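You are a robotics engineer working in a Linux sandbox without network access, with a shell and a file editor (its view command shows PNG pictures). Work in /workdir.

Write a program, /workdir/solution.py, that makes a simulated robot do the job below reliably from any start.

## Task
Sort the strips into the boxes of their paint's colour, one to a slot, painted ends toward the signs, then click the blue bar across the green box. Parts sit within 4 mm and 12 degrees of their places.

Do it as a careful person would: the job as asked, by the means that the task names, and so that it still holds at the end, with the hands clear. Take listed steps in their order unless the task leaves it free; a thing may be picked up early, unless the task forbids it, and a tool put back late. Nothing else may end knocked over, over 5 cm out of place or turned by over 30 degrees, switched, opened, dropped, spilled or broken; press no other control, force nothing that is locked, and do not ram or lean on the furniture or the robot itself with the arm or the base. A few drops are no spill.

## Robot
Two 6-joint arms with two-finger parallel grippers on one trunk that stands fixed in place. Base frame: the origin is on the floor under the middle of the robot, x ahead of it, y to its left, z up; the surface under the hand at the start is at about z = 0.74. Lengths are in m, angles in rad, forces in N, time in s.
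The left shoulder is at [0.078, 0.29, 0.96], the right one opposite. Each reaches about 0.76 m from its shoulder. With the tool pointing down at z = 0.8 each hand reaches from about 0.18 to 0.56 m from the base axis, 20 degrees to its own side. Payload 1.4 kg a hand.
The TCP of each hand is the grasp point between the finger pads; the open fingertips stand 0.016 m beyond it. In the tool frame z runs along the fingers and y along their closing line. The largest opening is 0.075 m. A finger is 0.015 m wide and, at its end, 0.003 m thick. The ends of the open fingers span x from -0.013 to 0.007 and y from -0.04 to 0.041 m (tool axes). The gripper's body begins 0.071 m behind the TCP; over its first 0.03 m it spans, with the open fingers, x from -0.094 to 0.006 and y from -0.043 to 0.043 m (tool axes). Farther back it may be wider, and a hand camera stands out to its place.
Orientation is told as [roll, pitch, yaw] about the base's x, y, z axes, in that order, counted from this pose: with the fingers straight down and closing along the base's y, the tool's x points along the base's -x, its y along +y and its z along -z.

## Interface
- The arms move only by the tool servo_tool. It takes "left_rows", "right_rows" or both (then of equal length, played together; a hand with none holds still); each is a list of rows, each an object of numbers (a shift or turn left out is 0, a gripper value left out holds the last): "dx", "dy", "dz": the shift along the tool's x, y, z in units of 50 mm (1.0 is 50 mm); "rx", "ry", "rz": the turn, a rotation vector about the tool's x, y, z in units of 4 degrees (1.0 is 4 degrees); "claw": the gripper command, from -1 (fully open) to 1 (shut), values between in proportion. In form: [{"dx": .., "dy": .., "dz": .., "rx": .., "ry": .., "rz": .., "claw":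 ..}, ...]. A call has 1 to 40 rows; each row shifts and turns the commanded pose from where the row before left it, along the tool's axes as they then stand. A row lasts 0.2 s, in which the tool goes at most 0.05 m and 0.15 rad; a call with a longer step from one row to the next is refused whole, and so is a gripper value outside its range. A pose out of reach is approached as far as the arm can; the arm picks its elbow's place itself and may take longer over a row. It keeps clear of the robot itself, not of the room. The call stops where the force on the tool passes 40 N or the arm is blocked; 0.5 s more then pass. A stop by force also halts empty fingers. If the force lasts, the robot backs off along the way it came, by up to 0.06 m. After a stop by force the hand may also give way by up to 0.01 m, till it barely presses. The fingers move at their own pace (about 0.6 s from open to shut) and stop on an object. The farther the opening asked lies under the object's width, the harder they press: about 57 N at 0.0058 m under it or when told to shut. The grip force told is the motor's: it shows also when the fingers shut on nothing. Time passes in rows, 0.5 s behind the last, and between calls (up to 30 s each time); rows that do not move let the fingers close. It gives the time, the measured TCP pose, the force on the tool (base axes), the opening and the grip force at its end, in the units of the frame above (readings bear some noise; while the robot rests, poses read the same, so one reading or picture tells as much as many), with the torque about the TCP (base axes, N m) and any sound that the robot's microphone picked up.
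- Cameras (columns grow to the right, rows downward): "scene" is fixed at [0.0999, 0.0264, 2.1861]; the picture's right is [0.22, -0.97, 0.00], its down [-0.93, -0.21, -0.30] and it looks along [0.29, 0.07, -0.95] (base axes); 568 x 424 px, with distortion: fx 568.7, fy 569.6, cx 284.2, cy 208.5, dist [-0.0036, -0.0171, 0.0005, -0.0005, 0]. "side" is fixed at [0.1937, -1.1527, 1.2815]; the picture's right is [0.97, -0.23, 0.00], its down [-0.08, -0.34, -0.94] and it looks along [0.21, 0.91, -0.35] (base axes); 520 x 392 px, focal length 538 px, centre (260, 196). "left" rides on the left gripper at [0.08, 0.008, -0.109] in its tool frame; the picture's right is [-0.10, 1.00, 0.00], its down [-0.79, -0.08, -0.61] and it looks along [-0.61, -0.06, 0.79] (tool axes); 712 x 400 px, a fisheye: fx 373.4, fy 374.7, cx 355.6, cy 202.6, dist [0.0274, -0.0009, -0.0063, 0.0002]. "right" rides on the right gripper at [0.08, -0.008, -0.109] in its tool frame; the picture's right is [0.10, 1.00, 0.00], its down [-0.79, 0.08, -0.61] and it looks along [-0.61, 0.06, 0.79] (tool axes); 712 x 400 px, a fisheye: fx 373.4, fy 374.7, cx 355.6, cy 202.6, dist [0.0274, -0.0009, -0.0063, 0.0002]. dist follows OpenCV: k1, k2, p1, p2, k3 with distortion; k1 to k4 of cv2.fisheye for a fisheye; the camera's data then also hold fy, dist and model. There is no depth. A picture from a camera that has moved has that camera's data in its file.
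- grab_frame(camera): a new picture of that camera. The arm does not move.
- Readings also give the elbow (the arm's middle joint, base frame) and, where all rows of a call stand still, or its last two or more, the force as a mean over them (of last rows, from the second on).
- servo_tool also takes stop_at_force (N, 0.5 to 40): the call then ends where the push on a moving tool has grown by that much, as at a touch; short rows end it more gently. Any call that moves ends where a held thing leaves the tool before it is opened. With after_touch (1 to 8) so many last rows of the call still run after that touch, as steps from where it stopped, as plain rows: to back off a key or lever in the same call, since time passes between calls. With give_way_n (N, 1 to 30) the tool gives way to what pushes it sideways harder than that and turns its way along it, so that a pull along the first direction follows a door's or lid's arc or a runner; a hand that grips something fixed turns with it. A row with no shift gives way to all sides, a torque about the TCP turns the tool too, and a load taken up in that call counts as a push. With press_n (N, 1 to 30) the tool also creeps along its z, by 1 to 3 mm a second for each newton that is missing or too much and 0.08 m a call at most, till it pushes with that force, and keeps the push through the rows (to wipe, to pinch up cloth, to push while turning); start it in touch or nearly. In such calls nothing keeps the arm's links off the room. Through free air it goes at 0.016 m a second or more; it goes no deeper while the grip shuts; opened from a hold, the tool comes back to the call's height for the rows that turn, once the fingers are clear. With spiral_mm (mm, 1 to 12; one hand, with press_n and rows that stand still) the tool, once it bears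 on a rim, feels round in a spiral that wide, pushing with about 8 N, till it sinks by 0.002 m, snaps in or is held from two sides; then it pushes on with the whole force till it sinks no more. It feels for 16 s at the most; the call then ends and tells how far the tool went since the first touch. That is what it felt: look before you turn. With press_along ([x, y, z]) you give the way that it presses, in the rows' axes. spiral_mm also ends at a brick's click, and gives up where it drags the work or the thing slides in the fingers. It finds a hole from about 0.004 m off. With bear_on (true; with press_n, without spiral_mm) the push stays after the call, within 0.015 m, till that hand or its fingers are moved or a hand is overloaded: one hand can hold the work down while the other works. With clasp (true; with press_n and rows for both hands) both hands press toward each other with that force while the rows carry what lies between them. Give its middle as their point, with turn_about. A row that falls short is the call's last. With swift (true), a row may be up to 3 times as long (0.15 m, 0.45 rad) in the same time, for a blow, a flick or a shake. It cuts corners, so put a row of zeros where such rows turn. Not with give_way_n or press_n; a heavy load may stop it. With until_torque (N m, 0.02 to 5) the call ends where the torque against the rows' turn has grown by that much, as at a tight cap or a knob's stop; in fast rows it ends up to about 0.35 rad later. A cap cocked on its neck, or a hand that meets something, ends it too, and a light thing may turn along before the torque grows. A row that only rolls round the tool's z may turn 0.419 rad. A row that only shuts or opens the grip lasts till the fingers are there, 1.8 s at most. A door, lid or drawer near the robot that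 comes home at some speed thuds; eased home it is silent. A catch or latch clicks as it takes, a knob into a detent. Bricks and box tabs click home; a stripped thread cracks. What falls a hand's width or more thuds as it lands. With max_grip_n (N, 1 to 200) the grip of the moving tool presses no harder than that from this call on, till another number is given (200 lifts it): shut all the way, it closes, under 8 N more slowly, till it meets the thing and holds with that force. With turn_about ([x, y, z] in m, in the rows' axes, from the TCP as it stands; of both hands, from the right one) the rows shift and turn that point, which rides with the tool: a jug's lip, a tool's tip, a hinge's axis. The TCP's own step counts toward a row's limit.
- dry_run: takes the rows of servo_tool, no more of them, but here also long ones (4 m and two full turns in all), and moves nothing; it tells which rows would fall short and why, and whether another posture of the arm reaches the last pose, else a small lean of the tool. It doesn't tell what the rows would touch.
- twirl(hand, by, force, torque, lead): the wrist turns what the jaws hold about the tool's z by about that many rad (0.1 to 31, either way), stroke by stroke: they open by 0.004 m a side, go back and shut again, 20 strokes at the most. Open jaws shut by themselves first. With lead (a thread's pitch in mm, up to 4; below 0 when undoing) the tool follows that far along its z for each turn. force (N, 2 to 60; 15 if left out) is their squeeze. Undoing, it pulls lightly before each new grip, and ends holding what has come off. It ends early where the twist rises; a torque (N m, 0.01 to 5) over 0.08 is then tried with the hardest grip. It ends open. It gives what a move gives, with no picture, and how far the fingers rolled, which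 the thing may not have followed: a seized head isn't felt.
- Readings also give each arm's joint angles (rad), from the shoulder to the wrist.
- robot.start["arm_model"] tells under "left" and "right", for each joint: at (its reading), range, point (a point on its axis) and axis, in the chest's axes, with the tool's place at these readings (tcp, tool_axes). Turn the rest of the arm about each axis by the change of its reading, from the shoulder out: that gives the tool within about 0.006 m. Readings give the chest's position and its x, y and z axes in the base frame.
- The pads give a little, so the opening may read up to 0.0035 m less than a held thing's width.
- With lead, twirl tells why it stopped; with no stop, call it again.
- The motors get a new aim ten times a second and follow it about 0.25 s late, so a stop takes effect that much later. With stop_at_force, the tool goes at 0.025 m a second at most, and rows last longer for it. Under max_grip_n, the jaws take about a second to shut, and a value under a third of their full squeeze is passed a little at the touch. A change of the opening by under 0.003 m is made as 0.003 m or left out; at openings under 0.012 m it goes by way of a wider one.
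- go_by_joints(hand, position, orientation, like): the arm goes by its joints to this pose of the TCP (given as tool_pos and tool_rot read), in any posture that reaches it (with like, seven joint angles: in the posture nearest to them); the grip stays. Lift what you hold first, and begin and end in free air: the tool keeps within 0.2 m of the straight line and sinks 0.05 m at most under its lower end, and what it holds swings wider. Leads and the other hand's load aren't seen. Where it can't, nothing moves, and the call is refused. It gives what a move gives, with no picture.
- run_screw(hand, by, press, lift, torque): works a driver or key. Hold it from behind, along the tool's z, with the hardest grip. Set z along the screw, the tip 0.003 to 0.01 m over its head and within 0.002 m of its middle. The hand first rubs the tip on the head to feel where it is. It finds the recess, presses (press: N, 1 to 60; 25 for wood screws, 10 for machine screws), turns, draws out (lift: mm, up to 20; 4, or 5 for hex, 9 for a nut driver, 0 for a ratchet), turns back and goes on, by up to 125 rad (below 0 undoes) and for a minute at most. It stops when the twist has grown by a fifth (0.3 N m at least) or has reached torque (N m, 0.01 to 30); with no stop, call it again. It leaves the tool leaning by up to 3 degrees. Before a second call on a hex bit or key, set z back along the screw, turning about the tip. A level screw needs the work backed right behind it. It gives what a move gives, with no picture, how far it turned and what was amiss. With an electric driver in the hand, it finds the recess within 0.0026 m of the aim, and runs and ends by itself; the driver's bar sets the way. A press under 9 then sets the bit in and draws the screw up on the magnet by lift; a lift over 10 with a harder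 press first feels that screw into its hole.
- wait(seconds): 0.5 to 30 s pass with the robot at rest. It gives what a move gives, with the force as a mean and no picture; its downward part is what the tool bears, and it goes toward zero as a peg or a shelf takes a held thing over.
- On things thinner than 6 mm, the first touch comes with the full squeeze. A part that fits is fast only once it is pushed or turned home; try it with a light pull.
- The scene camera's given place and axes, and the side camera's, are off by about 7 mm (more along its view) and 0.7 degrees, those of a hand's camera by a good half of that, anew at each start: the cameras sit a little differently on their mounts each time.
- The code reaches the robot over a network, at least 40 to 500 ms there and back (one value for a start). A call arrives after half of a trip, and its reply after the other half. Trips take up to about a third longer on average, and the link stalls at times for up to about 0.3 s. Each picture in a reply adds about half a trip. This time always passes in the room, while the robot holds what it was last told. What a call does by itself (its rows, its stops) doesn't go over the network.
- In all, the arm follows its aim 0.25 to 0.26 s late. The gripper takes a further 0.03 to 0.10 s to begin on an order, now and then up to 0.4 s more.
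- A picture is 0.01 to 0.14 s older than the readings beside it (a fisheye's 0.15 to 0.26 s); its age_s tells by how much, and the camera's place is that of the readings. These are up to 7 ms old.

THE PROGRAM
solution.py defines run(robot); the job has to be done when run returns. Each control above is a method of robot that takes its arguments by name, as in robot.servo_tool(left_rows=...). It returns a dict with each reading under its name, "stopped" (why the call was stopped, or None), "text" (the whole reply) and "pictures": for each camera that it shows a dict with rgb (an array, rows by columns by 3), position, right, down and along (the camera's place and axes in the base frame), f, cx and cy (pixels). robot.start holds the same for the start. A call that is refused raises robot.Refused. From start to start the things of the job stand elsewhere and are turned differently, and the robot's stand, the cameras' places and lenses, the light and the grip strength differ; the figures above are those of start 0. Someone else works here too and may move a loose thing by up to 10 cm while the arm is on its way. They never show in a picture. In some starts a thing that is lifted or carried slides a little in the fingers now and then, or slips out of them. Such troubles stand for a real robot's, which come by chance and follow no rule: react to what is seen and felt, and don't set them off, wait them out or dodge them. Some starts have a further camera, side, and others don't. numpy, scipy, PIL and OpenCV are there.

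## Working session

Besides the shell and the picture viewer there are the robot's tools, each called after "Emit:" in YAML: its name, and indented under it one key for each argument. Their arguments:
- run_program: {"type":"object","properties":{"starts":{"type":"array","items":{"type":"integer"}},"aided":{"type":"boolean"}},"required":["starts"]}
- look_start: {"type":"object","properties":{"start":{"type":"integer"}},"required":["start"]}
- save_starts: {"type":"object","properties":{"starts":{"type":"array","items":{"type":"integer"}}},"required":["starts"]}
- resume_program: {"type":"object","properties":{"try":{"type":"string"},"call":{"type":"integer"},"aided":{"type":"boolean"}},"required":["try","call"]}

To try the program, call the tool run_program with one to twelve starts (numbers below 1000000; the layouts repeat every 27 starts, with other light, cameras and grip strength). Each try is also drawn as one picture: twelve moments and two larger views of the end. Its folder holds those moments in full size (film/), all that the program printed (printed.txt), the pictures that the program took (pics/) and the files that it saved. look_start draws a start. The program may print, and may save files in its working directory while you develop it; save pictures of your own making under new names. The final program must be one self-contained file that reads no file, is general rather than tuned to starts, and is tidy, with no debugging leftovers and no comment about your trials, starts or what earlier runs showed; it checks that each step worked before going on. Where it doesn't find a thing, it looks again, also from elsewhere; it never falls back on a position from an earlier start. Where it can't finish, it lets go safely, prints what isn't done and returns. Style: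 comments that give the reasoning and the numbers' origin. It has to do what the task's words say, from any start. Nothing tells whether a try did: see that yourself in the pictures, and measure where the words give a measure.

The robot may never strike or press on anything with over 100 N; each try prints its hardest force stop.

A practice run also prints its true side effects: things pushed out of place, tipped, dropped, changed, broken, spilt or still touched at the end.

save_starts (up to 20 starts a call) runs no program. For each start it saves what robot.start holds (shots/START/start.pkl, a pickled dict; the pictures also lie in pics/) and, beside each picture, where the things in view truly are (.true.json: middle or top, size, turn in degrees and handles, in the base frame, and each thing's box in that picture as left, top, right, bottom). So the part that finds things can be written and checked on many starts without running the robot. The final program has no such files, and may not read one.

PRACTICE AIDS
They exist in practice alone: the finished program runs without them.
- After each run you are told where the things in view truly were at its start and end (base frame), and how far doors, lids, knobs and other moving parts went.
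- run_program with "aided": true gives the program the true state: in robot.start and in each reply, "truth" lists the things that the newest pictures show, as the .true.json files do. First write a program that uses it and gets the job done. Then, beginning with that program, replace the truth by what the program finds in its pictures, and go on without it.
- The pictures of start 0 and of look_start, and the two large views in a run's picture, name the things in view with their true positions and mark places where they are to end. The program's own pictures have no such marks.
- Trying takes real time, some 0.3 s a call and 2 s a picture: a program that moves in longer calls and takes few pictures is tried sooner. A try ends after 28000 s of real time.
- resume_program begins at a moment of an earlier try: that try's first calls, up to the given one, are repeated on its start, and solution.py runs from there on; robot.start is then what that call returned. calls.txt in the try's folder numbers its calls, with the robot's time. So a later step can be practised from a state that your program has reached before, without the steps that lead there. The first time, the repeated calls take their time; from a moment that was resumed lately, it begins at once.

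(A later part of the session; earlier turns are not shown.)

```bash
cd /workdir; ls; wc -l src/*.py; cat build.sh; ls dev old runs | head -200
```

```text
build.sh
dev
old
pics
runs
shots
solution.py
src
start0
tools.py
v
  141 src/a_geo.py
  328 src/b_vision.py
  279 src/c_shapes.py
  226 src/d_arm.py
  284 src/e_job.py
  226 src/f_strips.py
  427 src/g_bar.py
   25 src/h_run.py
 1936 total
#!/bin/bash
# build.sh [extra files]: the source parts plus the logging wrapper
cd /workdir; cat src/[a-z]_*.py "$@" dev/wrap.py > solution.py; python -c "import solution"
dev:
ba.py
bar_views.pkl
base0.py
boxviews.pkl
cap.py
ends.py
ev.pkl
fin.py
fing.pkl
fing.py
fing0.py
fing2.py
geo.py
har.py
kin.py
lay.pkl
lay.py
lay2.py
lay3.py
lay4.pkl
lay4.py
lying.pkl
lying_res.pkl
n.sh
obs.pkl
obs.py
obs2.py
obs3.py
ov.py
p_fric.py
p_ik.py
rack.py
rackviews.pkl
replay.py
rp.py
s.sh
scenes.pkl
se.py
show.py
stand2.py
stand3.py
stand4.py
stand5.py
stand6.py
t1.py
t10.py
t11.py
t12.py
t13.py
t14.py
t14b.py
t15.py
t16.py
t17.py
t18.py
t19.py
t2.py
t20.py
t21.py
t22.py
t23.py
t24.py
t24s.py
t25.py
t26.py
t27.py
t28.py
t29.py
t3.py
t30.py
t31.py
t32.py
t33.py
t34.py
t35.py
t36.py
t37.py
t38.py
t39.py
t4.py
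t40.py
t41.py
t42.py
t43.py
t44.py
t45.py
t46.py
t47.py
t48.py
t49.py
t5.py
t50.py
t51.py
t52.py
t6.py
t7.py
t8.py
t9.py
t_bar.py
t_drag.py
t_drag2.py
t_flat.py
t_fp.py
t_fp2.py
t_go.py
t_ho.py
t_ho2.py
t_ho3.py
t_ho4.py
t_lay.py
t_pull.py
t_res.py
t_run.py
t_tip.py
track.pkl
track2.pkl
trk.py
votes.pkl
wrap.py

old:
sol014.py
sol_024.py
sol_026.py
sol_042.py
src009
src014
src016
src_022
src_027
src_028
src_029
src_041

runs:
003_start0
004_start0
005_start1
005_start11
005_start17
005_start2
005_start6
006_start0
006_start1
007_start0
007_start2
007_start5
008_start0
008_start1
009_start100
009_start101
009_start104
009_start105
009_start106
009_start109
009_start112
009_start116
009_start120
009_start122
010_start0
010_start10
010_start23
010_start5
011_start0
011_start10
011_start3
011_start5
012_start3
013_start1
013_start19
013_start3
014_start0
014_start10
014_start19
014_start23
014_start3
014_start5
015_start0
015_start10
015_start19
015_start23
015_start5
016_start19
016_start4
017_start1
017_start10
017_start18
017_start4
018_start12
019_start1
019_start10
020_start10
021_start10
022_start200
022_start205
022_start212
022_start216
023_start0
023_start23
```

```bash
cd /workdir; cat src/g_bar.py
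```

```text
# ---------------------------------------------------------------------------------- the bar

BAR_OPENING = 35 * MM  # 4 mm to each side of the beam's diagonal
BAR_SEEN = 0.55  # a right fit finds about 0.8 of its edges, a wrong one 0.2
# Ways to take the bar are ranked by a cost that counts degrees of roll, with surcharges for too
# little room or reach.  The worst that is tried has about 2 mm of room between hand and sign.
GOOD_COST, WORST_COST = 60, 130
LEGS = (BAR_MIDDLE - BEAM) * MM  # upside down, the beam lies lower by so much


def bar_grip(back, tilt, roll=0.0):
    """The fingertips go 6 mm past the beam's middle, or until the lower one is 1 mm above the
    table."""
    lower = BAR_OPENING / 2 + 2.5 * MM
    depth = min(6 * MM, ((BAR_MIDDLE - 1) * MM - lower * abs(np.sin(roll))) / np.cos(roll))
    return hold(back, depth, tilt, roll)


def roll_of(grips):
    return np.arcsin(abs(grips[..., 2, 1]))


def shortfall(room, ease):
    """The millimetres of room short of 14, and of reach short of 5."""
    return (14 - room / MM).clip(0), (5 - 100 * ease).clip(0)


class Bar:
    """It may stand behind the boxes, at the limit of reach; a tilted, rolled hand gets farthest."""

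    def __init__(self, table):
        self.table = table
        self.tried = None  # the poses of bar and tool in the last attempt to take or drag it
        self.failed = []  # the tool's poses in the attempts that left it where it was
        self.believe(0)
        back, tilt, roll = np.array(list(product(
            (30, 45, 60, 70, 80, 88), (4, 12, 20, 26, 30, 33, 36, 39), range(-42, 43, 3)))).T
        self.grips = np.array(list(map(bar_grip, back * MM, tilt * DEG, roll * DEG)))
        self.hovers = np.array([withdrawn(BASE, grip, 20 * MM) for grip in self.grips])
        self.costs = abs(roll) + back / 8 + abs(tilt - 20) / 3
        # Poses of the tool with a shut fingertip on a point.  Leaning by over 45 degrees it reaches
        # farther, but the pad no longer touches, and the finger tends to slide.
        ways = np.array(list(product(range(-30, 31, 15), range(8, 66, 3), range(-105, 106, 15))))
        self.pokes = np.array([turn(yaw=aside) @ tilted(lean) @ turn(yaw=spin) @ shift(*-TIP)
                               for aside, lean, spin in ways * DEG])
        self.slippery = ways[:, 1] > 45

    def believe(self, tipped):
        """Take the bar to lie in this way, until the next looks give their votes."""
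        self.votes = {way: 0.01 * (way == tipped) for way in BAR_HEIGHTS}

    @property
    def tipped(self):
        """By how many degrees the bar lies tipped over; a slip or a drag can do that."""
        return max(self.votes, key=self.votes.get)

    @property
    def upside_down(self):
        return self.tipped == 180

    def catches(self, grips):
        """Whether the upper finger of a rolled hand gets down to the beam.  Upside down, 22 degrees
        leave it 3 mm of the beam's edge."""
        return roll_of(grips) < (22 if self.upside_down else 90) * DEG

    def install(self):
        """A bar that can't be gripped as its notches demand is first brought to a better place."""
        table = self.table
        table.find_board()
        placer, grip, roll = self.plan_laying()
        reason = "it cannot be brought within reach"
        for _ in range(30):
            try:
                if table.holder:
                    table.put_down(placer, grip)
                bar = self.find()
                if self.tried and np.linalg.norm((self.tried[0] - bar)[:2, 3]) < 12 * MM:
                    self.failed.append(self.tried[1])
                facings = [facing for facing in (bar, bar @ HALF_TURN)
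                           if placer.ease(facing @ grip) > 0 and self.setbacks(facing @ grip) < 2
                           and table.hand_room(placer, facing @ grip) > 8 * MM]
                if facings:
                    self.take(placer, facings[0], grip)
                else:
                    self.bring_nearer(bar)
                if self.tipped and table.holder:
                    self.turn_up(table.holder)
                elif facings:
                    snaps = placer.snaps
                    self.lay(placer, roll)
                    return self.click(placer, snaps)
            except Trouble as trouble:
                reason = str(trouble)
                table.back_off()
        raise Trouble(f"the bar does not get into its place ({reason})")

    # ------------------------------------------------------------------------------ seeing

    def find(self):
        """From above, for the signs hide it from a hand.  It stands on the table or on a box."""
        table, doubt = self.table, spread([5, 5, 0.1], [FIXED, FIXED, 3])
        self.believe(self.tipped)
        for view in (view for arm in table.arms for view in table.overviews(arm)):
            for on_box, height in ((False, BAR_MIDDLE), (True, BOX_FOOT + BAR_SEAT + 4)):
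                bar, _ = spot(view, BAR_PATCHES, height, ANY_YAW, (0.15, 0.95, -0.7, 0.8))
                if (table.room(table.arms[0], bar[:3, 3]) < 0) == on_box:
                    bar, share = best_of(see_bar(view, raised(bar, height * MM), doubt, tipped)
                                         for tipped in BAR_HEIGHTS)
                    if share > BAR_SEEN:
                        return bar
        raise Trouble("it is not found")

    def see_lying(self, arm, view, found, last):
        """Measure the bar near where it was last seen, and more widely round where it was found:
        the arm's readings can be 9 mm and 2 degrees off.  Behind a sign, the last look stands."""
        view.screens = [(self.table.boxes[arm], BOX_BULK + [[-2 * MM], [2 * MM]])]
        if len(bar_shape().seen(view, last)) < 50:  # a sixth of its edges
            return last
        doubt = spread([3, 5, 2], [FIXED, 0.6, 2])
        fits = {tipped: best_of([see_bar(view, last, doubt, tipped),
                                 see_bar(view, found, 2 * doubt, tipped)]) for tipped in self.votes}
        # On a standing bar the other shapes find up to 0.8 as many edges as its own; on a tipped
        # one, whose legs show faintly, 0.9 or more.
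        for tipped, (_, share) in fits.items():
            self.votes[tipped] += share if tipped else 0.86 * share
        bar, share = fits[self.tipped]
        if share < BAR_SEEN:
            raise Trouble("it is not where it was")
        return bar

    def see_held(self, arm, view, doubt):
        """Correct the held bar's pose; if that fails, look farther, for it may have slid."""
        guess = arm.tool @ arm.held
        if arm.opening < (2 * BAR_SIDE + 0.5) * MM:  # the beam lies flat against the pads
            guess = guess @ turn(roll=np.arcsin(arm.held[1, 2]) * np.sign(arm.held[1, 1]))
        for widen in (1, 4):
            bar, share = see_bar(view, guess, widen * doubt, self.tipped)
            if share > 0.6:
                arm.held = inverse(arm.tool) @ bar
                return
        raise Trouble("it has moved in the fingers")

    # ------------------------------------------------------------------------------ fetching

    def bring_nearer(self, bar):
        """Take the bar up if there is a good grip, else drag it toward a place that has one."""
        cost, arm, facing, grip = self.best_grip(bar)
        drag = None
        if cost > GOOD_COST:  # dragging has to be clearly better, unless there is no grip at all
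            drag = self.best_drag(bar, cost - 10 if cost < WORST_COST else np.inf)
        if drag is not None:
            self.drag(bar, *drag)
        elif cost < WORST_COST:
            self.fetch(arm, facing, grip)
        else:
            raise Trouble("it lies out of reach")

    def setbacks(self, tools):
        """How often an attempt from a like pose has failed; another is then to get its turn."""
        return sum(abs(tools - failed).max((-2, -1)) < 0.15 for failed in self.failed)

    def best_grip(self, bar):
        """The best way to take the bar up: its cost, the arm, the bar's pose and the grip."""
        best = (np.inf, None, None, None)
        for arm, facing in product(self.table.arms, (bar, bar @ HALF_TURN)):
            ease = arm.ease(facing @ self.grips)
            near = np.flatnonzero((ease > -0.03) & self.catches(self.grips))
            tools = facing @ np.stack([self.grips[near], self.hovers[near]])
            room = self.table.hand_room(arm, tools).min(0)
            room += bar[2, 3] - TABLE - BAR_MIDDLE * MM  # on a box, the fingers may dip into it
            tight, far = shortfall(room, ease[near])
            costs = self.costs[near] + 8 * tight + 4 * far + 30 * self.setbacks(tools[0])
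            if costs.min(initial=np.inf) < best[0]:
                best = (costs.min(), arm, facing, self.grips[near[costs.argmin()]])
        return best

    def best_drag(self, bar, limit):
        """The best drag that costs less than limit with the grip after it: the arm, the tool's
        first pose, a step of 20 mm and their number.  None if there is none.

        The bar is 24 mm high and 22 mm wide: drawn over 25 degrees off its length, it might tip.
        Upside down, it may be drawn in any direction.
        """
        table, goals, best = self.table, [], None
        widest = 84 if self.upside_down else 24
        for end, veer in product((0, 180), range(-widest, widest + 1, 12)):
            step = (bar @ turn(yaw=(end + veer) * DEG))[:3, 0] * 20 * MM
            for count in range(2, 17, 2):
                goal = shift(*count * step) @ bar
                line = carry(goal, np.linspace(*BAR_ENDS, 9))
                if table.room(table.arms[0], line).min() < (BAR_SIDE + 4) * MM:
                    break
                goals.append((self.best_grip(goal)[0] + 2 * count + abs(veer) / 4, step, count))
        for goal_cost, step, count in sorted(goals, key=lambda goal: goal[0])[:8]:
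            if goal_cost < min(limit, WORST_COST):
                cost, arm, start, count = self.best_stroke(bar, step, count)
                if goal_cost + cost < limit:
                    limit, best = goal_cost + cost, (arm, start, step, count)
        return best

    def best_stroke(self, bar, step, count):
        """The best way to draw the bar by up to so many steps: its cost, the arm, the tool's first
        pose and the number of steps.  A stroke that ends early costs more.

        A shut fingertip on its top reaches 50 mm farther than a grip, and fits between the signs.
        """
        best = (np.inf, None, None, 0)
        for arm, along in product(self.table.arms, np.arange(-80, 81, 20) * MM):
            tools = arm.facing(bar @ shift(along, 0, BEAM * MM)) @ self.pokes
            risks = 30.0 * self.slippery
            for done in range(count + 1):
                moved = shift(*done * step) @ tools
                ease, room = arm.ease(moved), self.table.hand_room(arm, moved, 0)
                tight, far = shortfall(room, ease)
                free = (ease > -0.03) & (room > 4 * MM)
                if not free.any():
                    break
                tools, risks = tools[free], np.maximum(risks, 5 * tight + 2 * far)[free]
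                costs = risks + 30 * self.setbacks(tools) + 15 * np.log(count / max(done, 1))
                if done >= 2 and costs.min() < best[0]:
                    best = (costs.min(), arm, tools[costs.argmin()], done)
        return best

    def drag(self, found, arm, start, step, count):
        """Draw the bar along the table.  It follows a finger that bears on it with 2 N or more."""
        self.tried = (found, start)
        self.table.use(arm)
        arm.travel(raised(start, 25 * MM), opening=0)
        bar = found
        for height in (14, 5):
            bar = self.see_lying(arm, arm.look(), found, bar)
            touch = raised(shift(*(bar - found)[:3, 3]) @ start,
                           height * MM - LEGS * self.upside_down)
            arm.move(touch, speed=0.04)
        arm.settle(touch, [TIP], 2 * MM)
        touch, bearing = raised(touch, -6 * MM), arm.bearing(3.5)
        arm.move(touch, speed=0.02, free=False, rest=0)
        arm.follow([touch], rest=3, free=False, bearing=bearing)
        for _ in range(count):
            last, touch = touch, shift(*step) @ touch
            arm.follow(between(last, touch, 7 * MM, 1), rest=1, free=False, bearing=bearing)
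            if (abs(arm.miss(touch, [TIP])) > np.array([15, 15, 8]) * MM).any():
                break  # the finger is caught, or has slid off
        arm.relax()
        arm.lift()

    def fetch(self, arm, bar, grip):
        """Take the bar up and see how it is held: nearer the shoulder, with no sign in the way,
        but no nearer than 0.35 m, where it would meet the robot's body."""
        self.take(arm, bar, grip)
        back = np.clip(np.linalg.norm(arm.from_shoulder(arm.tool)) - 0.35, 0, 0.13)
        arm.travel(arm.cleared(shift(*arm.facing(arm.tool)[:3, 0] * -back) @ arm.tool))
        self.see_held(arm, arm.look(), spread([4, 2, 2], [4, 2, 2]))

    def take(self, arm, found, grip):
        """Take the bar from the table.  A rolled hand holds the beam by two opposite edges.  These,
        or a beam that is upside down, lie so low that the fingers have to feel for the table."""
        def see(view, last):
            return self.see_lying(arm, view, found, last)

        self.tried = (found, found @ grip)
        bar, _ = self.table.reach_for(arm, found, raised(grip, 3 * MM), see, BAR_OPENING, 20 * MM)
        if not self.catches(grip):
            raise Trouble("it lies upside down")
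        if roll_of(grip) > 15 * DEG or self.upside_down:
            arm.press(5, way=(bar @ grip - withdrawn(bar, grip, 1))[:3, 3])
            bar = see(arm.look(), bar)
        self.shut_on(arm, bar, 2 * (BEAM if self.tipped % 180 else BAR_SIDE) * MM)
        arm.lift()
        arm.rise()
        self.tried, self.failed = None, []

    def shut_on(self, arm, bar, width):
        """Not quite shut at first: if one finger misses its edge, the other one only nudges the bar
        by 4 mm.  On the beam the fingers read 1 mm under its width, or more."""
        arm.grip(width - 3.5 * MM, rest=4)
        if arm.opening < width - 2 * MM:
            arm.grip(BAR_OPENING)
            raise Trouble("the fingers have missed it")
        arm.held = inverse(arm.tool) @ bar
        arm.held[1, 3] = 0  # the fingers centre it
        arm.grip(0)

    # ------------------------------------------------------------------------------ righting

    def plan_passing(self, giver, taker, held):
        """The bar's pose in the air, and the taker's grip on the half that is free.

        The least of the margins counts: the arms' ease, also when they draw back, the hands' room,
        and how far each wrist keeps to its own side.  Of those beyond 0.3 rad, the lowest is taken.
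        """
        turns = np.array([turn(*np.multiply(angles, DEG)) for angles in
                          product(range(0, 360, 15), range(-30, 31, 15), range(0, 360, 15))])
        grips = bar_grip(-40 * MM, 20 * DEG), HALF_TURN @ bar_grip(50 * MM, 25 * DEG)
        best = (0, None, None)
        for z, x, y, grip in product((0.9, 0.95, 1, 1.05), (0.36, 0.41, 0.46), (0, -0.05, 0.05),
                                     grips):
            bars = shift(x, y, z) @ turns
            merits = np.full(len(bars), 0.3)
            for (arm, holding), back in product(((giver, inverse(held)), (taker, grip)), (0, 0.06)):
                tools = bars @ holding @ shift(z=-back)
                wrists = (tools @ [*-WRIST_TO_TCP, 1])[:, 1] - y
                merits = np.min([merits, arm.ease(tools), 5 * arm.side * wrists], 0)
                bars, tools, merits = (each[merits > best[0]] for each in (bars, tools, merits))
                merits = np.minimum(merits, 10 * self.table.hand_room(arm, tools))
            if merits.max(initial=0) > best[0]:
                best = (merits.max(), bars[merits.argmax()], grip)
        if best[1] is None:
            raise Trouble("it cannot be passed from hand to hand")
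        return best[1:]

    def turn_up(self, giver):
        """Pass a tipped bar to the other hand, which takes it from its top.  That is done in the
        air, since a hand can't lie flat on the table."""
        def see(view, last):
            """The errors of both arms add up here."""
            bar, share = best_of(see_bar(view, last, widen * spread(4, 1.5)) for widen in (1, 3))
            if share < BAR_SEEN:
                raise Trouble("it has moved in the fingers")
            return bar

        table, held = self.table, giver.held @ lying(self.tipped)
        taker = next(arm for arm in table.arms if arm is not giver)
        bar, grip = self.plan_passing(giver, taker, held)
        giver.travel(bar @ inverse(held))
        table.working = empty = taker
        try:
            bar, _ = table.reach_for(taker, giver.tool @ held, grip, see, BAR_OPENING, 40 * MM)
            self.shut_on(taker, bar, 2 * BAR_SIDE * MM)
            self.believe(0)
            table.working = empty = giver
        finally:  # one hand lets go and draws back; it is the next to be parked
            empty.held = None
            empty.grip(BAR_OPENING)
            empty.move(empty.tool @ shift(z=-0.06), speed=0.05, rest=0)

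    # ------------------------------------------------------------------------------ fitting

    def seat(self, arm):
        """The bar's pose in the notches, with its x pointing away from this arm's side."""
        return self.table.boxes[arm] @ shift(z=BAR_SEAT * MM) @ turn(yaw=-arm.side * np.pi / 2)

    def plan_laying(self):
        """The arm, grip and roll with which the bar reaches its notches most nearly level.  Less
        weight goes to a grip near its middle, an upright hand and ease; a tie, to the left arm."""
        options = []
        for arm, back, tilt, roll in product(self.table.arms, (40, 55, 70), (22, 30, 36),
                                             range(-24, 25, 2)):
            grip = bar_grip(back * MM, tilt * DEG)
            tool = self.seat(arm) @ turn(roll * DEG) @ grip
            ease = min(arm.ease(tool), arm.ease(raised(tool, 20 * MM)))
            if ease > 0.03:
                cost = abs(roll) + back / 15 + tilt / 8 - 10 * min(ease, 0.3) - arm.side
                options.append((cost, arm, grip, roll * DEG))
        if not options:
            raise Trouble("the notches are out of reach")
        return min(options, key=lambda option: option[0])[1:]

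    def lay(self, arm, roll):
        """Lay the bar into the green box's notches.

        Its legs straddle the box with 2 mm of play.  So the near leg goes down first, clear of its
        wall, and is brought up against it.  The notches leave as little: a bar that has landed
        on the rim drops into them when the loosened fingers stroke it from side to side.
        """
        def at(x, height, slope=5 * DEG):
            """The tool with the bar's near end this far along and above its seat."""
            end = shift(-HALF_BAR * MM)
            return (self.seat(arm) @ shift(x * MM, 0, height * MM) @ end @ turn(roll, -slope)
                    @ inverse(end) @ inverse(arm.held))

        def look():
            """Measure bar and boxes, and say how far the near end lies above its seat."""
            view = arm.look()
            self.see_held(arm, view, spread([2, 1, 1], [2, 1, 1]))
            self.table.see_boxes(arm, view.without_blue())
            return carry(inverse(self.seat(arm)) @ arm.tool @ arm.held, BAR_ENDS[0])[2]

        arm.travel(at(0, 45), rest=0)
        arm.move(at(-3, 30), speed=0.05)
        look()
        for _ in range(3):
            arm.move(raised(arm.tool, max(0, (at(-3, 20) - arm.tool)[2, 3])), at(-3, 22),
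                     speed=0.05)
            look()
            arm.move(at(-3, 19), speed=0.04)  # the leg then hangs 4 mm above the rim
            arm.settle(at(-3, 19), carry(arm.held, BAR_ENDS), np.array([1.3, 2, 3]) * MM,
                       self.seat(arm))
            arm.move(at(-3, 0), speed=0.02, free=False)
            if look() < 5 * MM:  # a leg that stands on the wall holds it 7 mm up
                break
        arm.move(at(4.5, 1), at(4, 0, 0), speed=0.02, free=False)
        arm.relax()
        level, arm.held = at(1, 3, 0), None
        arm.grip(28 * MM)  # with 3 mm to each side, strokes of 5.5 mm move it by 2.5 mm
        across = self.seat(arm)[:3, 1] * 5.5 * MM
        arm.move(shift(*across) @ level, shift(*-across) @ level, level, speed=0.02, free=False)
        arm.grip(BAR_OPENING)
        arm.move(raised(arm.tool, 30 * MM), speed=0.05, rest=0)

    def click(self, arm, snaps):
        """Check that the bar lies in its notches, and press its middle with the shut fingertips
        until the arm has heard more than so many snaps.  It snaps at a reading of about 22 N."""
        def above(height, tilt):
            top = arm.facing(raised(self.seat(arm), (BEAM + height) * MM))
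            return top @ tilted(tilt * DEG) @ shift(*-TIP)

        tilt = next((tilt for tilt in range(20, 44, 2) if arm.ease(above(0, tilt)) > 0.1), 44)
        for _ in range(3):
            if arm.snaps > snaps:
                return
            arm.travel(above(60, tilt), opening=0, rest=4)
            view = arm.look()
            self.table.see_boxes(arm, view.without_blue())
            bar, share = see_bar(view, self.seat(arm), spread([1.5, 2, 3], [3, 1.5, 0.7]))
            off = carry(inverse(self.seat(arm)) @ bar, BAR_ENDS) - BAR_ENDS
            if share < BAR_SEEN or abs(off).max() > 4 * MM:  # on the rim it lies 7 mm too high
                raise Trouble("it does not lie in its notches")
            arm.move(above(8, tilt), speed=0.05)
            arm.settle(above(6, tilt), [TIP], 2 * MM)
            arm.press(28, 34 * MM, step=2 * MM)
            arm.relax()
            arm.move(above(30, tilt), speed=0.05, rest=0)
        if arm.snaps == snaps:
            raise Trouble("it does not snap in")
```

```bash
cd /workdir; cat src/d_arm.py src/e_job.py
```

```text
# ---------------------------------------------------------------------------------- the arms

# In rad, to either side: how far a link trails its motor's reading (the gears' play), and how far
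# the aim has to lead before the link follows (that play and the friction's dead band).  Measured
# by moving each joint to and fro, and comparing aim, reading and the hand camera's picture.
PLAY = np.array([2.4, 1.4, 0.9, 1.1, 1.3, 0.7]) / 1000
LEAD = PLAY + np.array([1.2, 4.5, 4.0, 8.0, 8.5, 8.5]) / 1000
STIFFNESS = np.array([400, 400, 280, 14, 14, 14])  # N m per rad, from readings under load
ROW_UNITS = np.repeat([0.05, 4 * DEG], 3)  # of servo_tool, which takes 40 rows of 0.2 s at most
STRETCHED = 0.75  # the elbow's bend 35 mm short of full stretch
WIDE_OPEN = 75 * MM
CLEAR = TABLE + 78 * MM  # 12 mm above the signs
ELBOW_ROOM = 110 * MM  # the camera meets the upper arm at 75 mm from the shoulder's upright axis


class Arm:
    """One arm and its camera.  Poses given to it and by it are true ones, not readings."""

    def __init__(self, robot, name):
        self.robot, self.name = robot, name
        self.side = 1 if name == "left" else -1
        self.offsets = np.zeros(6)  # true joint angles less the read ones
        self.droop = np.zeros(6)  # how far the joints rest short of their aim, friction apart
        self.lead = np.zeros(6)  # how far the aim now leads for the friction's sake
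        self.angles = np.zeros(6)  # the read ones, with the play taken out
        self.snaps = 0  # how many it has heard
        self.read(robot.start)
        self.aim = self.reading
        self.mount = inverse(self.reading) @ View(robot.start["pictures"][name]).camera
        self.held = None  # the pose of what it holds, in the tool's frame
        self.farthest = np.inf  # the x beyond which that might meet the instruction board

    def listen(self, reply):
        self.snaps += "snap" in str(reply.get("heard"))
        return reply

    def read(self, reply):
        self.reading = (shift(*reply[self.name + "_tool_pos"])
                        @ turn(*reply[self.name + "_tool_rot"]) @ DOWN)
        motors = joints_for(self.reading, self.side)[0]
        self.angles = np.clip(self.angles, motors - PLAY, motors + PLAY)
        self.opening = reply[self.name + "_opening"]
        self.force = np.array(reply[self.name + "_force"])

    @property
    def tool(self):
        return tool_for(self.angles + self.offsets, self.side)

    def angles_for(self, tool):
        """The readings that give this pose.  One out of reach gets the arm at full stretch."""
        return joints_for(tool, self.side, LOWEST[2] + self.offsets[2] + 0.01)[0] - self.offsets

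    def from_shoulder(self, frame):
        """The place of a pose, or a stack of them, on the floor plan, counted from the shoulder."""
        return frame[..., :2, 3] - SHOULDER[:2] * [1, self.side]

    def facing(self, frame):
        """A level pose at this one's place, with its x pointing away from the shoulder."""
        x, y = self.from_shoulder(frame)
        return shift(*frame[:3, 3]) @ turn(yaw=np.arctan2(y, x))

    def ease(self, tool):
        """How far the pose lies within the joints' ranges, in rad.

        1 mm counts as 0.01 rad: of reach beyond a reserve of 8 mm, or of the camera's room.
        """
        angles, spare = joints_for(tool, self.side)
        angles = angles - self.offsets
        camera_out = np.linalg.norm(self.from_shoulder(tool @ self.mount), axis=-1)
        spare = np.minimum(spare - 8 * MM, camera_out - ELBOW_ROOM + 20 * MM)
        return np.minimum(10 * spare, np.minimum(angles - LOWEST, HIGHEST - angles).min(-1))

    def lowest(self, tool):
        """The height of the lowest point of the hand and of what it holds.  The bar's bulk stands
        for a strip's as well."""
        centres, radii = hand_balls(tool)
        low = (centres[:, 2] - radii).min()
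        if self.held is None:
            return low
        return min(low, carry(tool @ self.held, BAR_ENDS)[:, 2].min() - BAR_MIDDLE * MM)

    def miss(self, goal, points, frame=BASE):
        """How far points of the tool lie from where they would at goal, along the frame's axes."""
        return (carry(self.tool, points) - carry(goal, points)) @ frame[:3, :3]

    # ------------------------------------------------------------------------------ seeing

    def look(self):
        picture = self.listen(self.robot.grab_frame(camera=self.name))["pictures"][self.name]
        view = View(picture, self.tool @ self.mount)
        view.blind = finger_shadow(view, self.tool, self.opening)
        return view

    def find_mount(self, view):
        """The camera sits 4 mm and 0.4 degrees askew on the hand: the open fingers in its picture
        tell how.  Mends the view too, and says whether they were found."""
        view.blind[:] = False
        fingers, share = fit(view, finger_shape(self.opening), self.tool, spread(4, 0.4))
        if share < 0.7:
            return False
        self.mount = inverse(fingers) @ view.camera
        view.camera = self.tool @ self.mount
        view.blind = finger_shadow(view, self.tool, self.opening)
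        return True

    # ------------------------------------------------------------------------------ moving

    def play(self, aims, opening=None):
        """Send a run of joint aims, and check that the robot went through with them."""
        rows = []
        for angles in aims:
            # Kept within the ranges, so that the robot's aim stays the one reckoned here.
            aim = tool_for(np.clip(angles, LOWEST, HIGHEST), self.side)
            for goal in between(self.aim, aim, 0.048, 0.14):  # just under a row's limits
                step = to_step(inverse(self.aim) @ goal) / ROW_UNITS
                rows.append(dict(zip(("dx", "dy", "dz", "rx", "ry", "rz"), step.tolist())))
                self.aim = goal
        if opening is not None:
            rows[0]["claw"] = float(1 - 2 * opening / WIDE_OPEN)
        for first in range(0, len(rows), 40):
            reply = self.robot.servo_tool(**{self.name + "_rows": rows[first:first + 40]})
            self.read(self.listen(reply))
            stopped = reply["stopped"] or "out of reach" in reply["text"]
            if stopped:
                self.aim, self.lead, self.droop = self.reading, np.zeros(6), np.zeros(6)
            # Shut on a strip the fingers read 1 mm, on nothing 0.
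            if self.held is not None and self.opening < 0.5 * MM:
                self.held = None
                raise Trouble(f"the {self.name} hand has lost what it held")
            if stopped:
                raise Trouble(f"the {self.name} arm was stopped")

    def follow(self, path, opening=None, rest=2, free=True, bearing=0):
        """Go through these poses, one a row, and rest for so many rows.

        The aim leads by the friction.  What a hand in free air still lacks then is droop; a third
        of it is learnt each time, since stick and slip blur any single reading.
        """
        aims, angles = [], self.angles
        for tool in path:
            wanted = np.clip(self.angles_for(tool), LOWEST, HIGHEST)
            self.lead = np.clip(self.lead + 4 * (wanted - angles), -LEAD, LEAD)
            angles = wanted
            aims.append(angles + self.lead + self.droop + bearing)
        self.play(aims + aims[-1:] * rest, opening)
        if free and rest:
            self.droop = np.clip(self.droop + 0.35 * (angles - self.angles), -0.03, 0.03)

    def move(self, *tools, speed=0.2, before=(), **options):
        """Go through the poses before, then straight to each tool pose at this speed in m/s."""
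        path = [self.tool, *before]
        for goal in tools:
            # The arm follows 0.25 s late: a row's pause lets it reach each corner.
            path += between(path[-1], goal, speed / 5, min(0.12, 0.8 * speed)) + [goal]
        self.follow(path[1:-1], **options)

    def cleared(self, tool):
        """The pose moved clear of the upper arm, the instruction board and the signs."""
        out = self.from_shoulder(tool @ self.mount)
        out *= max(0, ELBOW_ROOM / np.linalg.norm(out) - 1)
        if self.held is not None:
            out[0] -= max(0, carry(tool @ self.held, BAR_ENDS)[:, 0].max() - self.farthest)
        return shift(*out, max(0, CLEAR - self.lowest(tool))) @ tool

    def travel(self, goal, **options):
        """A long way.  It is made joint by joint, so that the wrist turns the way round that its
        range allows.  That tilts and swings the hand, so each pose on the way is cleared."""
        start, end = self.cleared(self.tool), self.cleared(goal)
        first, last = self.angles_for(start), self.angles_for(end)
        count = int(max(*abs(last - first) / 0.1, np.linalg.norm((end - start)[:3, 3]) / 0.035)) + 1
        way = [self.cleared(tool_for(angles + self.offsets, self.side))
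               for angles in np.linspace(first, last, count + 1)]
        self.move(goal, before=between(self.tool, start, 0.03, 0.1) + way + way[-1:], **options)

    def approach(self, goal):
        """A short, straight way.  Near full stretch the joints turn far for it, and one move would
        end 8 mm aside; in steps of 4 mm the droop is learnt before the end."""
        if self.angles_for(goal)[2] < STRETCHED:
            for tool in between(self.tool, goal, 4 * MM, 0.1)[:-1]:
                self.move(tool, rest=1)
        self.move(goal, speed=0.05)

    def settle(self, goal, points, within, frame=BASE, tries=6):
        """Move until the points are this near their goals.  Stick and slip take a few tries."""
        for _ in range(tries):
            if (abs(self.miss(goal, points, frame)) <= within).all():
                break
            self.move(goal, speed=0.04, rest=1)

    def lift(self):
        """Draw what it holds gently out of its seat."""
        self.move(raised(self.tool, 15 * MM), speed=0.05, rest=0)

    def rise(self, speed=0.2):
        """Go straight up, clear of the signs."""
        if self.lowest(self.tool) < CLEAR - 5 * MM:
            self.move(raised(self.tool, CLEAR - self.lowest(self.tool)), speed=speed, rest=0)

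    def press(self, force, depth=14 * MM, way=(0, 0, -1), step=1.5 * MM):
        """Push the aim on until the hand is borne with this force, or a snap sounds.  Says whether
        one of them came.  The arm yields 1 mm to about 3 N, so a step adds only a few newtons."""
        start, snaps = self.tool, self.snaps
        for gone in np.arange(step, depth, step):
            self.follow([shift(*np.multiply(way, gone)) @ start], rest=1, free=False)
            if self.force[2] > force or self.snaps > snaps:
                return True
        return False

    def bearing(self, force):
        """How far the joints' aims must lead for the fingertip to bear down with this force.
        Aiming lower instead would bend the soft wrist, and tilt the hand."""
        heights = [carry(tool_for(self.angles + change, self.side), TIP)[2]
                   for change in np.r_[np.zeros((1, 6)), 1e-4 * np.eye(6)]]
        return force * (heights[0] - np.array(heights[1:])) / 1e-4 / STIFFNESS

    def relax(self):
        """Stop pushing: aim at where the arm is."""
        self.lead = np.zeros(6)
        self.play([self.angles + self.droop] * 2)

    def grip(self, opening, rest=2):
        """Hold still while the fingers move, which takes 0.6 s for their whole way."""
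        rows = 4 if abs(opening - self.opening) > 20 * MM else rest
        self.play([joints_for(self.aim, self.side)[0]] * rows, opening)


# ---------------------------------------------------------------------------------- the table

RACK_SEEN = 0.88  # a fit that is one slot off finds up to 0.85 of a rack's edges


class Table:
    """What stands where, and the moves that strips and bar have in common."""

    def __init__(self, robot):
        self.robot = robot
        self.arms = [Arm(robot, "left"), Arm(robot, "right")]
        self.working = None
        self.sightings = []  # (arm, joint angles, pose seen from the tool, whether of the boxes)
        self.boxes = {}  # the boxes' pose as each arm last saw it
        self.rack = {}  # the pose of each arm's rack
        self.fixtures = [(BASE, BODY_BULK)]  # poses and blocks of other things in the way
        self.waiting = {}  # for each arm: y of a rack slot -> (colour, painted end points ahead)
        self.placed = []  # y of the box slots that are filled

    @property
    def holder(self):
        return next((arm for arm in self.arms if arm.held is not None), None)

    def park(self, arm):
        """High at its own side: out of the other arm's way and of the scene camera's."""
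        arm.rise()
        arm.travel(shift(0.25, 0.46 * arm.side, 0.98) @ DOWN, opening=WIDE_OPEN, rest=1)

    def use(self, arm):
        """One arm works at a time (or none), the other is parked."""
        if self.working not in (None, arm):
            self.park(self.working)
        self.working = arm

    def back_off(self):
        """After a step that went wrong: straight up, slowly."""
        if self.working is not None:
            with suppress(Trouble):
                self.working.rise(speed=0.06)

    # ------------------------------------------------------------------------------ finding

    def survey(self):
        for arm in self.arms:
            self.park(arm)
        for arm in self.arms[::-1]:
            self.find_boxes(arm)
            self.find_rack(arm)
        colours = [colour for rack in self.waiting.values() for colour, _ in rack.values()]
        if any(colours.count(colour) > count for colour, (_, count) in BOXES.items()):
            raise Trouble("there are more strips of one colour than slots")

    def overviews(self, arm):
        """Pictures of the table, as many as are asked for: from the scene camera, then from the
        hand held high and turned to either side, ahead and toward the robot."""
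        self.use(None)
        view = View(self.robot.grab_frame(camera="scene")["pictures"]["scene"])
        if self.sightings:
            # Its given pose is off by 20 mm on the table; the known boxes mend that to 4 mm.
            boxes = self.boxes[self.sightings[-1][0]]
            seen, share = fit(view, boxes_shape(), boxes, spread([20, 20, 12], [FIXED, FIXED, 0.7]))
            if share > 0.6:
                view.camera = boxes @ inverse(seen) @ view.camera
        yield view
        self.use(arm)
        for x, y, z, yaw, tilt in ((0.38, 0.25, 1.02, 0.2, 0.45), (0.38, 0.15, 1.02, -0.4, 0.45),
                                   (0.46, 0.3, 1.02, 0, 0.45), (0.3, 0.12, 0.9, -0.5, -0.2)):
            arm.travel(shift(x, y * arm.side, z) @ turn(yaw=yaw * arm.side) @ tilted(tilt))
            yield arm.look()

    def look_from(self, arm, frame, back, aside, height, yaw=0.0):
        """Look at a thing from this place in its frame, or the nearest one in easy reach."""
        self.use(arm)
        for nearer, tilt in product(np.arange(0, 0.4, 0.01), (20, 25, 30, 35)):
            tool = (frame @ shift(0, aside, height) @ turn(yaw=yaw) @ shift(-back - nearer)
                    @ tilted(tilt * DEG))
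            if arm.ease(tool) > 0.12:
                arm.rise()
                arm.travel(tool, opening=WIDE_OPEN)
                return arm.look()
        raise Trouble("a thing lies out of sight")

    def find_boxes(self, arm):
        """Spot the boxes, which are screwed down facing the robot, and measure them from two
        places.  A right fit finds 0.8 of their edges or more, a wrong one under 0.45."""
        yaws, area = np.arange(-12, 13, 3) * DEG, (0.2, 0.9, -0.5, 0.5)
        for overview in self.overviews(arm):
            boxes, score = spot(overview, BOX_PATCHES, 25, yaws, area)
            boxes = self.boxes[arm] = raised(boxes, BOX_FOOT * MM)
            if score < 0.15:
                continue
            # The dark fingers show best against the boxes.
            view = self.look_from(arm, boxes, 0.07, 0.02 * arm.side, 0.11, -0.5 * arm.side)
            if not arm.find_mount(view):
                continue
            first, first_share = search(view, boxes_shape(), boxes, 0.8)
            sighting = (arm, arm.angles, inverse(arm.tool) @ first, True)
            view = self.look_from(arm, boxes, 0.06, 0.15 * arm.side, 0.09)
            second, share = search(view, boxes_shape(), first, 0.8)
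            if min(first_share, share) > 0.7:
                self.sightings += [sighting, (arm, arm.angles, inverse(arm.tool) @ second, True)]
                return self.calibrate()
        raise Trouble("the boxes are not found")

    def find_rack(self, arm):
        """Find the rack on the arm's side of the boxes and, the first time, read its paint."""
        shape = rack_shape(self.waiting.get(arm, RACK_SLOTS))
        area = (0.2, 0.8, *sorted([self.boxes[arm][1, 3] + 0.1 * arm.side, 0.8 * arm.side]))
        for overview in self.overviews(arm):
            rack, score = spot(overview, RACK_PATCHES, 15, np.arange(-45, 45, 3) * DEG, area)
            rack = rack @ shift(15 * MM)  # the brown base reaches farther back than ahead
            if score < 0.1:
                continue
            sightings, paint = [], 0
            # From several places, since a finger hides some strips in each picture.
            for aside, height in ((0, 0.14), (-0.022, 0.10), (0.022, 0.10), (0, 0.10)):
                view = self.look_from(arm, rack, 0.05, aside, height)
                rack, share = search(view, shape, rack, 0.92)
                if share > RACK_SEEN:
                    sightings.append((arm, arm.angles, inverse(arm.tool) @ rack, False))
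                    paint = paint + paint_seen(view, rack)
            if len(sightings) < 2:
                continue
            if arm not in self.waiting:
                # In every slot one colour and end has to win by far.
                second, first = np.sort(paint.reshape(len(RACK_SLOTS), -1))[:, -2:].T
                if (first < 3 * second + 4).any():
                    continue
                self.waiting[arm] = dict(zip(RACK_SLOTS, map(paint_named, paint)))
            self.sightings += sightings
            return self.calibrate()
        raise Trouble(f"the {arm.name} rack is not found")

    def find_board(self):
        """The instruction board stands somewhere behind the boxes, and is only to be avoided.  A
        right fit finds 0.8 of its edges or more."""
        arm, doubt = self.arms[0], spread([20, 20, 4], [FIXED, FIXED, 3])
        places = [levelled(self.boxes[arm], TABLE) @ shift(x, y) @ turn(yaw=yaw) for x, y, yaw
                  in product((0.13, 0.18, 0.23), np.arange(-0.2, 0.21, 0.04), (-0.15, 0, 0.15))]
        for view in self.overviews(arm):
            board, share = best_of(fit(view, board_shape(), place, doubt) for place in places)
            if share > 0.75:
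                self.fixtures.append((board, BOARD_BULK))
                for arm in self.arms:  # at the height of travel its face lies 45 mm farther
                    arm.farthest = carry(board, BOARD_BULK[0] * [0, 1, 0])[:, 0].min()
                return

    def calibrate(self):
        """Find the joint offsets with which the boxes keep one place and all things lie level.

        Each miss counts by what is to be expected: 0.04 rad for an offset, 20 mm for the boxes'
        first place, 1 to 1.5 mm and 0.25 degrees for a sighting.
        """
        boxes = levelled(next(iter(self.boxes.values())), TABLE + BOX_FOOT * MM)

        def misses(values):
            fixed = boxes @ shift(*values[12:14]) @ turn(yaw=values[14])
            parts = [values[:12] / 0.04, values[12:] / 0.02]
            for arm, angles, relative, is_boxes in self.sightings:
                offsets = values[:12].reshape(2, 6)[self.arms.index(arm)]
                seen = tool_for(angles + offsets, arm.side) @ relative
                if is_boxes:
                    parts.append(to_step(inverse(fixed) @ seen) / spread(1.5, 0.25))
                else:
                    parts.append([(seen[2, 3] - TABLE) / MM, *seen[:2, 2] / (0.25 * DEG)])
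            return np.concatenate(parts)

        result = least_squares(misses, np.zeros(15), loss="soft_l1")
        for arm, offsets in zip(self.arms, result.x[:12].reshape(2, 6)):
            arm.offsets = offsets
        for arm, angles, relative, is_boxes in self.sightings:
            seen = tool_for(angles + arm.offsets, arm.side) @ relative
            (self.boxes if is_boxes else self.rack)[arm] = seen

    def see_boxes(self, arm, view):
        """Measure the boxes anew: the arm's error changes by millimetres with its posture."""
        for doubt in (spread(4, 0.8), spread(8, 1.5)):
            boxes, share = fit(view, boxes_shape(self.placed), self.boxes[arm], doubt)
            if share > 0.6:
                self.boxes[arm] = boxes
                return boxes
        raise Trouble("the boxes are not seen")

    def see_rack(self, arm, view):
        """As see_boxes.  A rack may have been moved, so a jump needs a surer fit."""
        shape, last = rack_shape(self.waiting[arm]), self.rack[arm]
        rack, share = best_in_row(view, shape, fit(view, shape, last, spread(4, 0.8)))
        if share < (RACK_SEEN if np.linalg.norm((rack - last)[:3, 3]) > 8 * MM else 0.6):
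            raise Trouble("a rack is not where it was")
        self.rack[arm] = rack
        return rack

    # ------------------------------------------------------------------------------ handling

    def obstacles(self, arm, margin=0.0):
        """The poses and blocks of all that is in the way."""
        things = [(self.boxes[arm], BOX_BULK), *self.fixtures,
                  *((rack, RACK_BULK) for rack in self.rack.values())]
        return [(frame, bulk + [[-margin], [margin]]) for frame, bulk in things]

    def room(self, arm, points):
        """How far each point lies from the nearest obstacle."""
        return np.min([clearance(frame, bulk, points) for frame, bulk in self.obstacles(arm)], 0)

    def hand_room(self, arm, tool, opening=35 * MM):
        """The hand's clearance; only the fingers may come near the table."""
        centres, radii = hand_balls(tool, opening)
        over_table = (centres[..., 2] - radii - TABLE)[..., -len(PALM_BALLS):]
        return np.minimum((self.room(arm, centres) - radii).min(-1), over_table.min(-1))

    def reach_for(self, arm, thing, grip, see, opening, hover):
        """Bring the open fingers round a thing, after lining them up just above it.

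        see(view, guess) finds the thing's pose.  Returns that pose and the last view.
        """
        self.use(arm)
        arm.rise()
        arm.travel(raised(withdrawn(thing, grip, hover), 20 * MM), opening=opening, rest=0)
        points, along = [TIP, TIP - [0.04, 0, 0]], thing @ turn(roll=np.arcsin(grip[2, 1]))
        # The slack is along the thing, across it and in depth.  Across, the fingers have 4 mm.
        for height, slack in ((hover, np.array([8, 2.5, 8]) * MM), (0, np.array([3, 1.3, 2]) * MM)):
            for _ in range(4):
                goal = withdrawn(thing, grip, height)
                if arm.ease(goal) < -0.045:  # the reserve of reach is used up
                    raise Trouble("a thing lies out of reach")
                arm.approach(goal)
                arm.settle(goal, points, slack, along, tries=3)
                view = arm.look()
                thing = see(view, thing)
                miss = abs(arm.miss(withdrawn(thing, grip, height), points, along))
                if (miss < slack).all():
                    break
            if miss[:, 1].max() > 4 * MM:
                raise Trouble("the fingers do not line up")
        return thing, view

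    def free_place(self, grips, height):
        """The best pose for a thing on the bare table before the boxes, where each of these arms
        can have its grip on it.

        The least of its margins counts: the arms' ease, the thing's room beyond 25 mm and the
        hands' room beyond 8 mm.  1 mm of room is worth 0.012 and 0.02 rad.
        """
        line = np.linspace(*BAR_ENDS, 9)
        boxes, best = self.boxes[self.holder], (None, 0)
        edge = boxes[0, 3] - 0.34  # the table's near edge, as the scene camera shows it
        for x, y, yaw in product(np.arange(-0.26, -0.13, 0.02), np.arange(-0.3, 0.31, 0.03),
                                 np.arange(0, 360, 15) * DEG):
            place = shift(boxes[0, 3] + x, boxes[1, 3] + y, TABLE + height) @ turn(yaw=yaw)
            points = carry(place, line)
            merit = 12 * (min(*self.room(self.holder, points), *points[:, 0] - edge) - 25 * MM)
            for arm, grip in grips:
                if merit > best[1]:
                    tool = place @ grip
                    merit = min(merit, arm.ease(tool), arm.ease(raised(tool, 80 * MM)),
                                20 * (self.hand_room(arm, tool) - 8 * MM))
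            if merit > best[1]:
                best = (place, merit)
        if best[0] is None:
            raise Trouble("there is no free place on the table")
        return best[0]

    def put_down(self, taker, grip):
        """Set what is held on the table for taker and its grip, and say where it stands."""
        arm = self.holder
        height = BAR_MIDDLE if arm.opening > BAR_SIDE * MM else STRIP_MIDDLE
        holding, width = inverse(arm.held), arm.opening
        place = self.free_place([(arm, holding), (taker, grip)], height * MM)
        tool = place @ holding
        self.use(arm)
        arm.lift()
        arm.travel(raised(tool, 25 * MM), rest=0)
        arm.move(raised(tool, 4 * MM), speed=0.05, rest=1)
        if not arm.press(10, 24 * MM):  # so firm that a slanting thing swings flat
            raise Trouble("the table is not felt")
        arm.relax()
        stands, arm.held = arm.tool @ arm.held, None
        # Fingers that are 2 mm away on each side keep a wobbling strip from tipping over.
        arm.grip(width + 5 * MM)
        arm.grip(max(24 * MM, width + 10 * MM))
        arm.move(withdrawn(stands, holding, 25 * MM), speed=0.05, rest=0)
        return levelled(stands, place[2, 3])
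```

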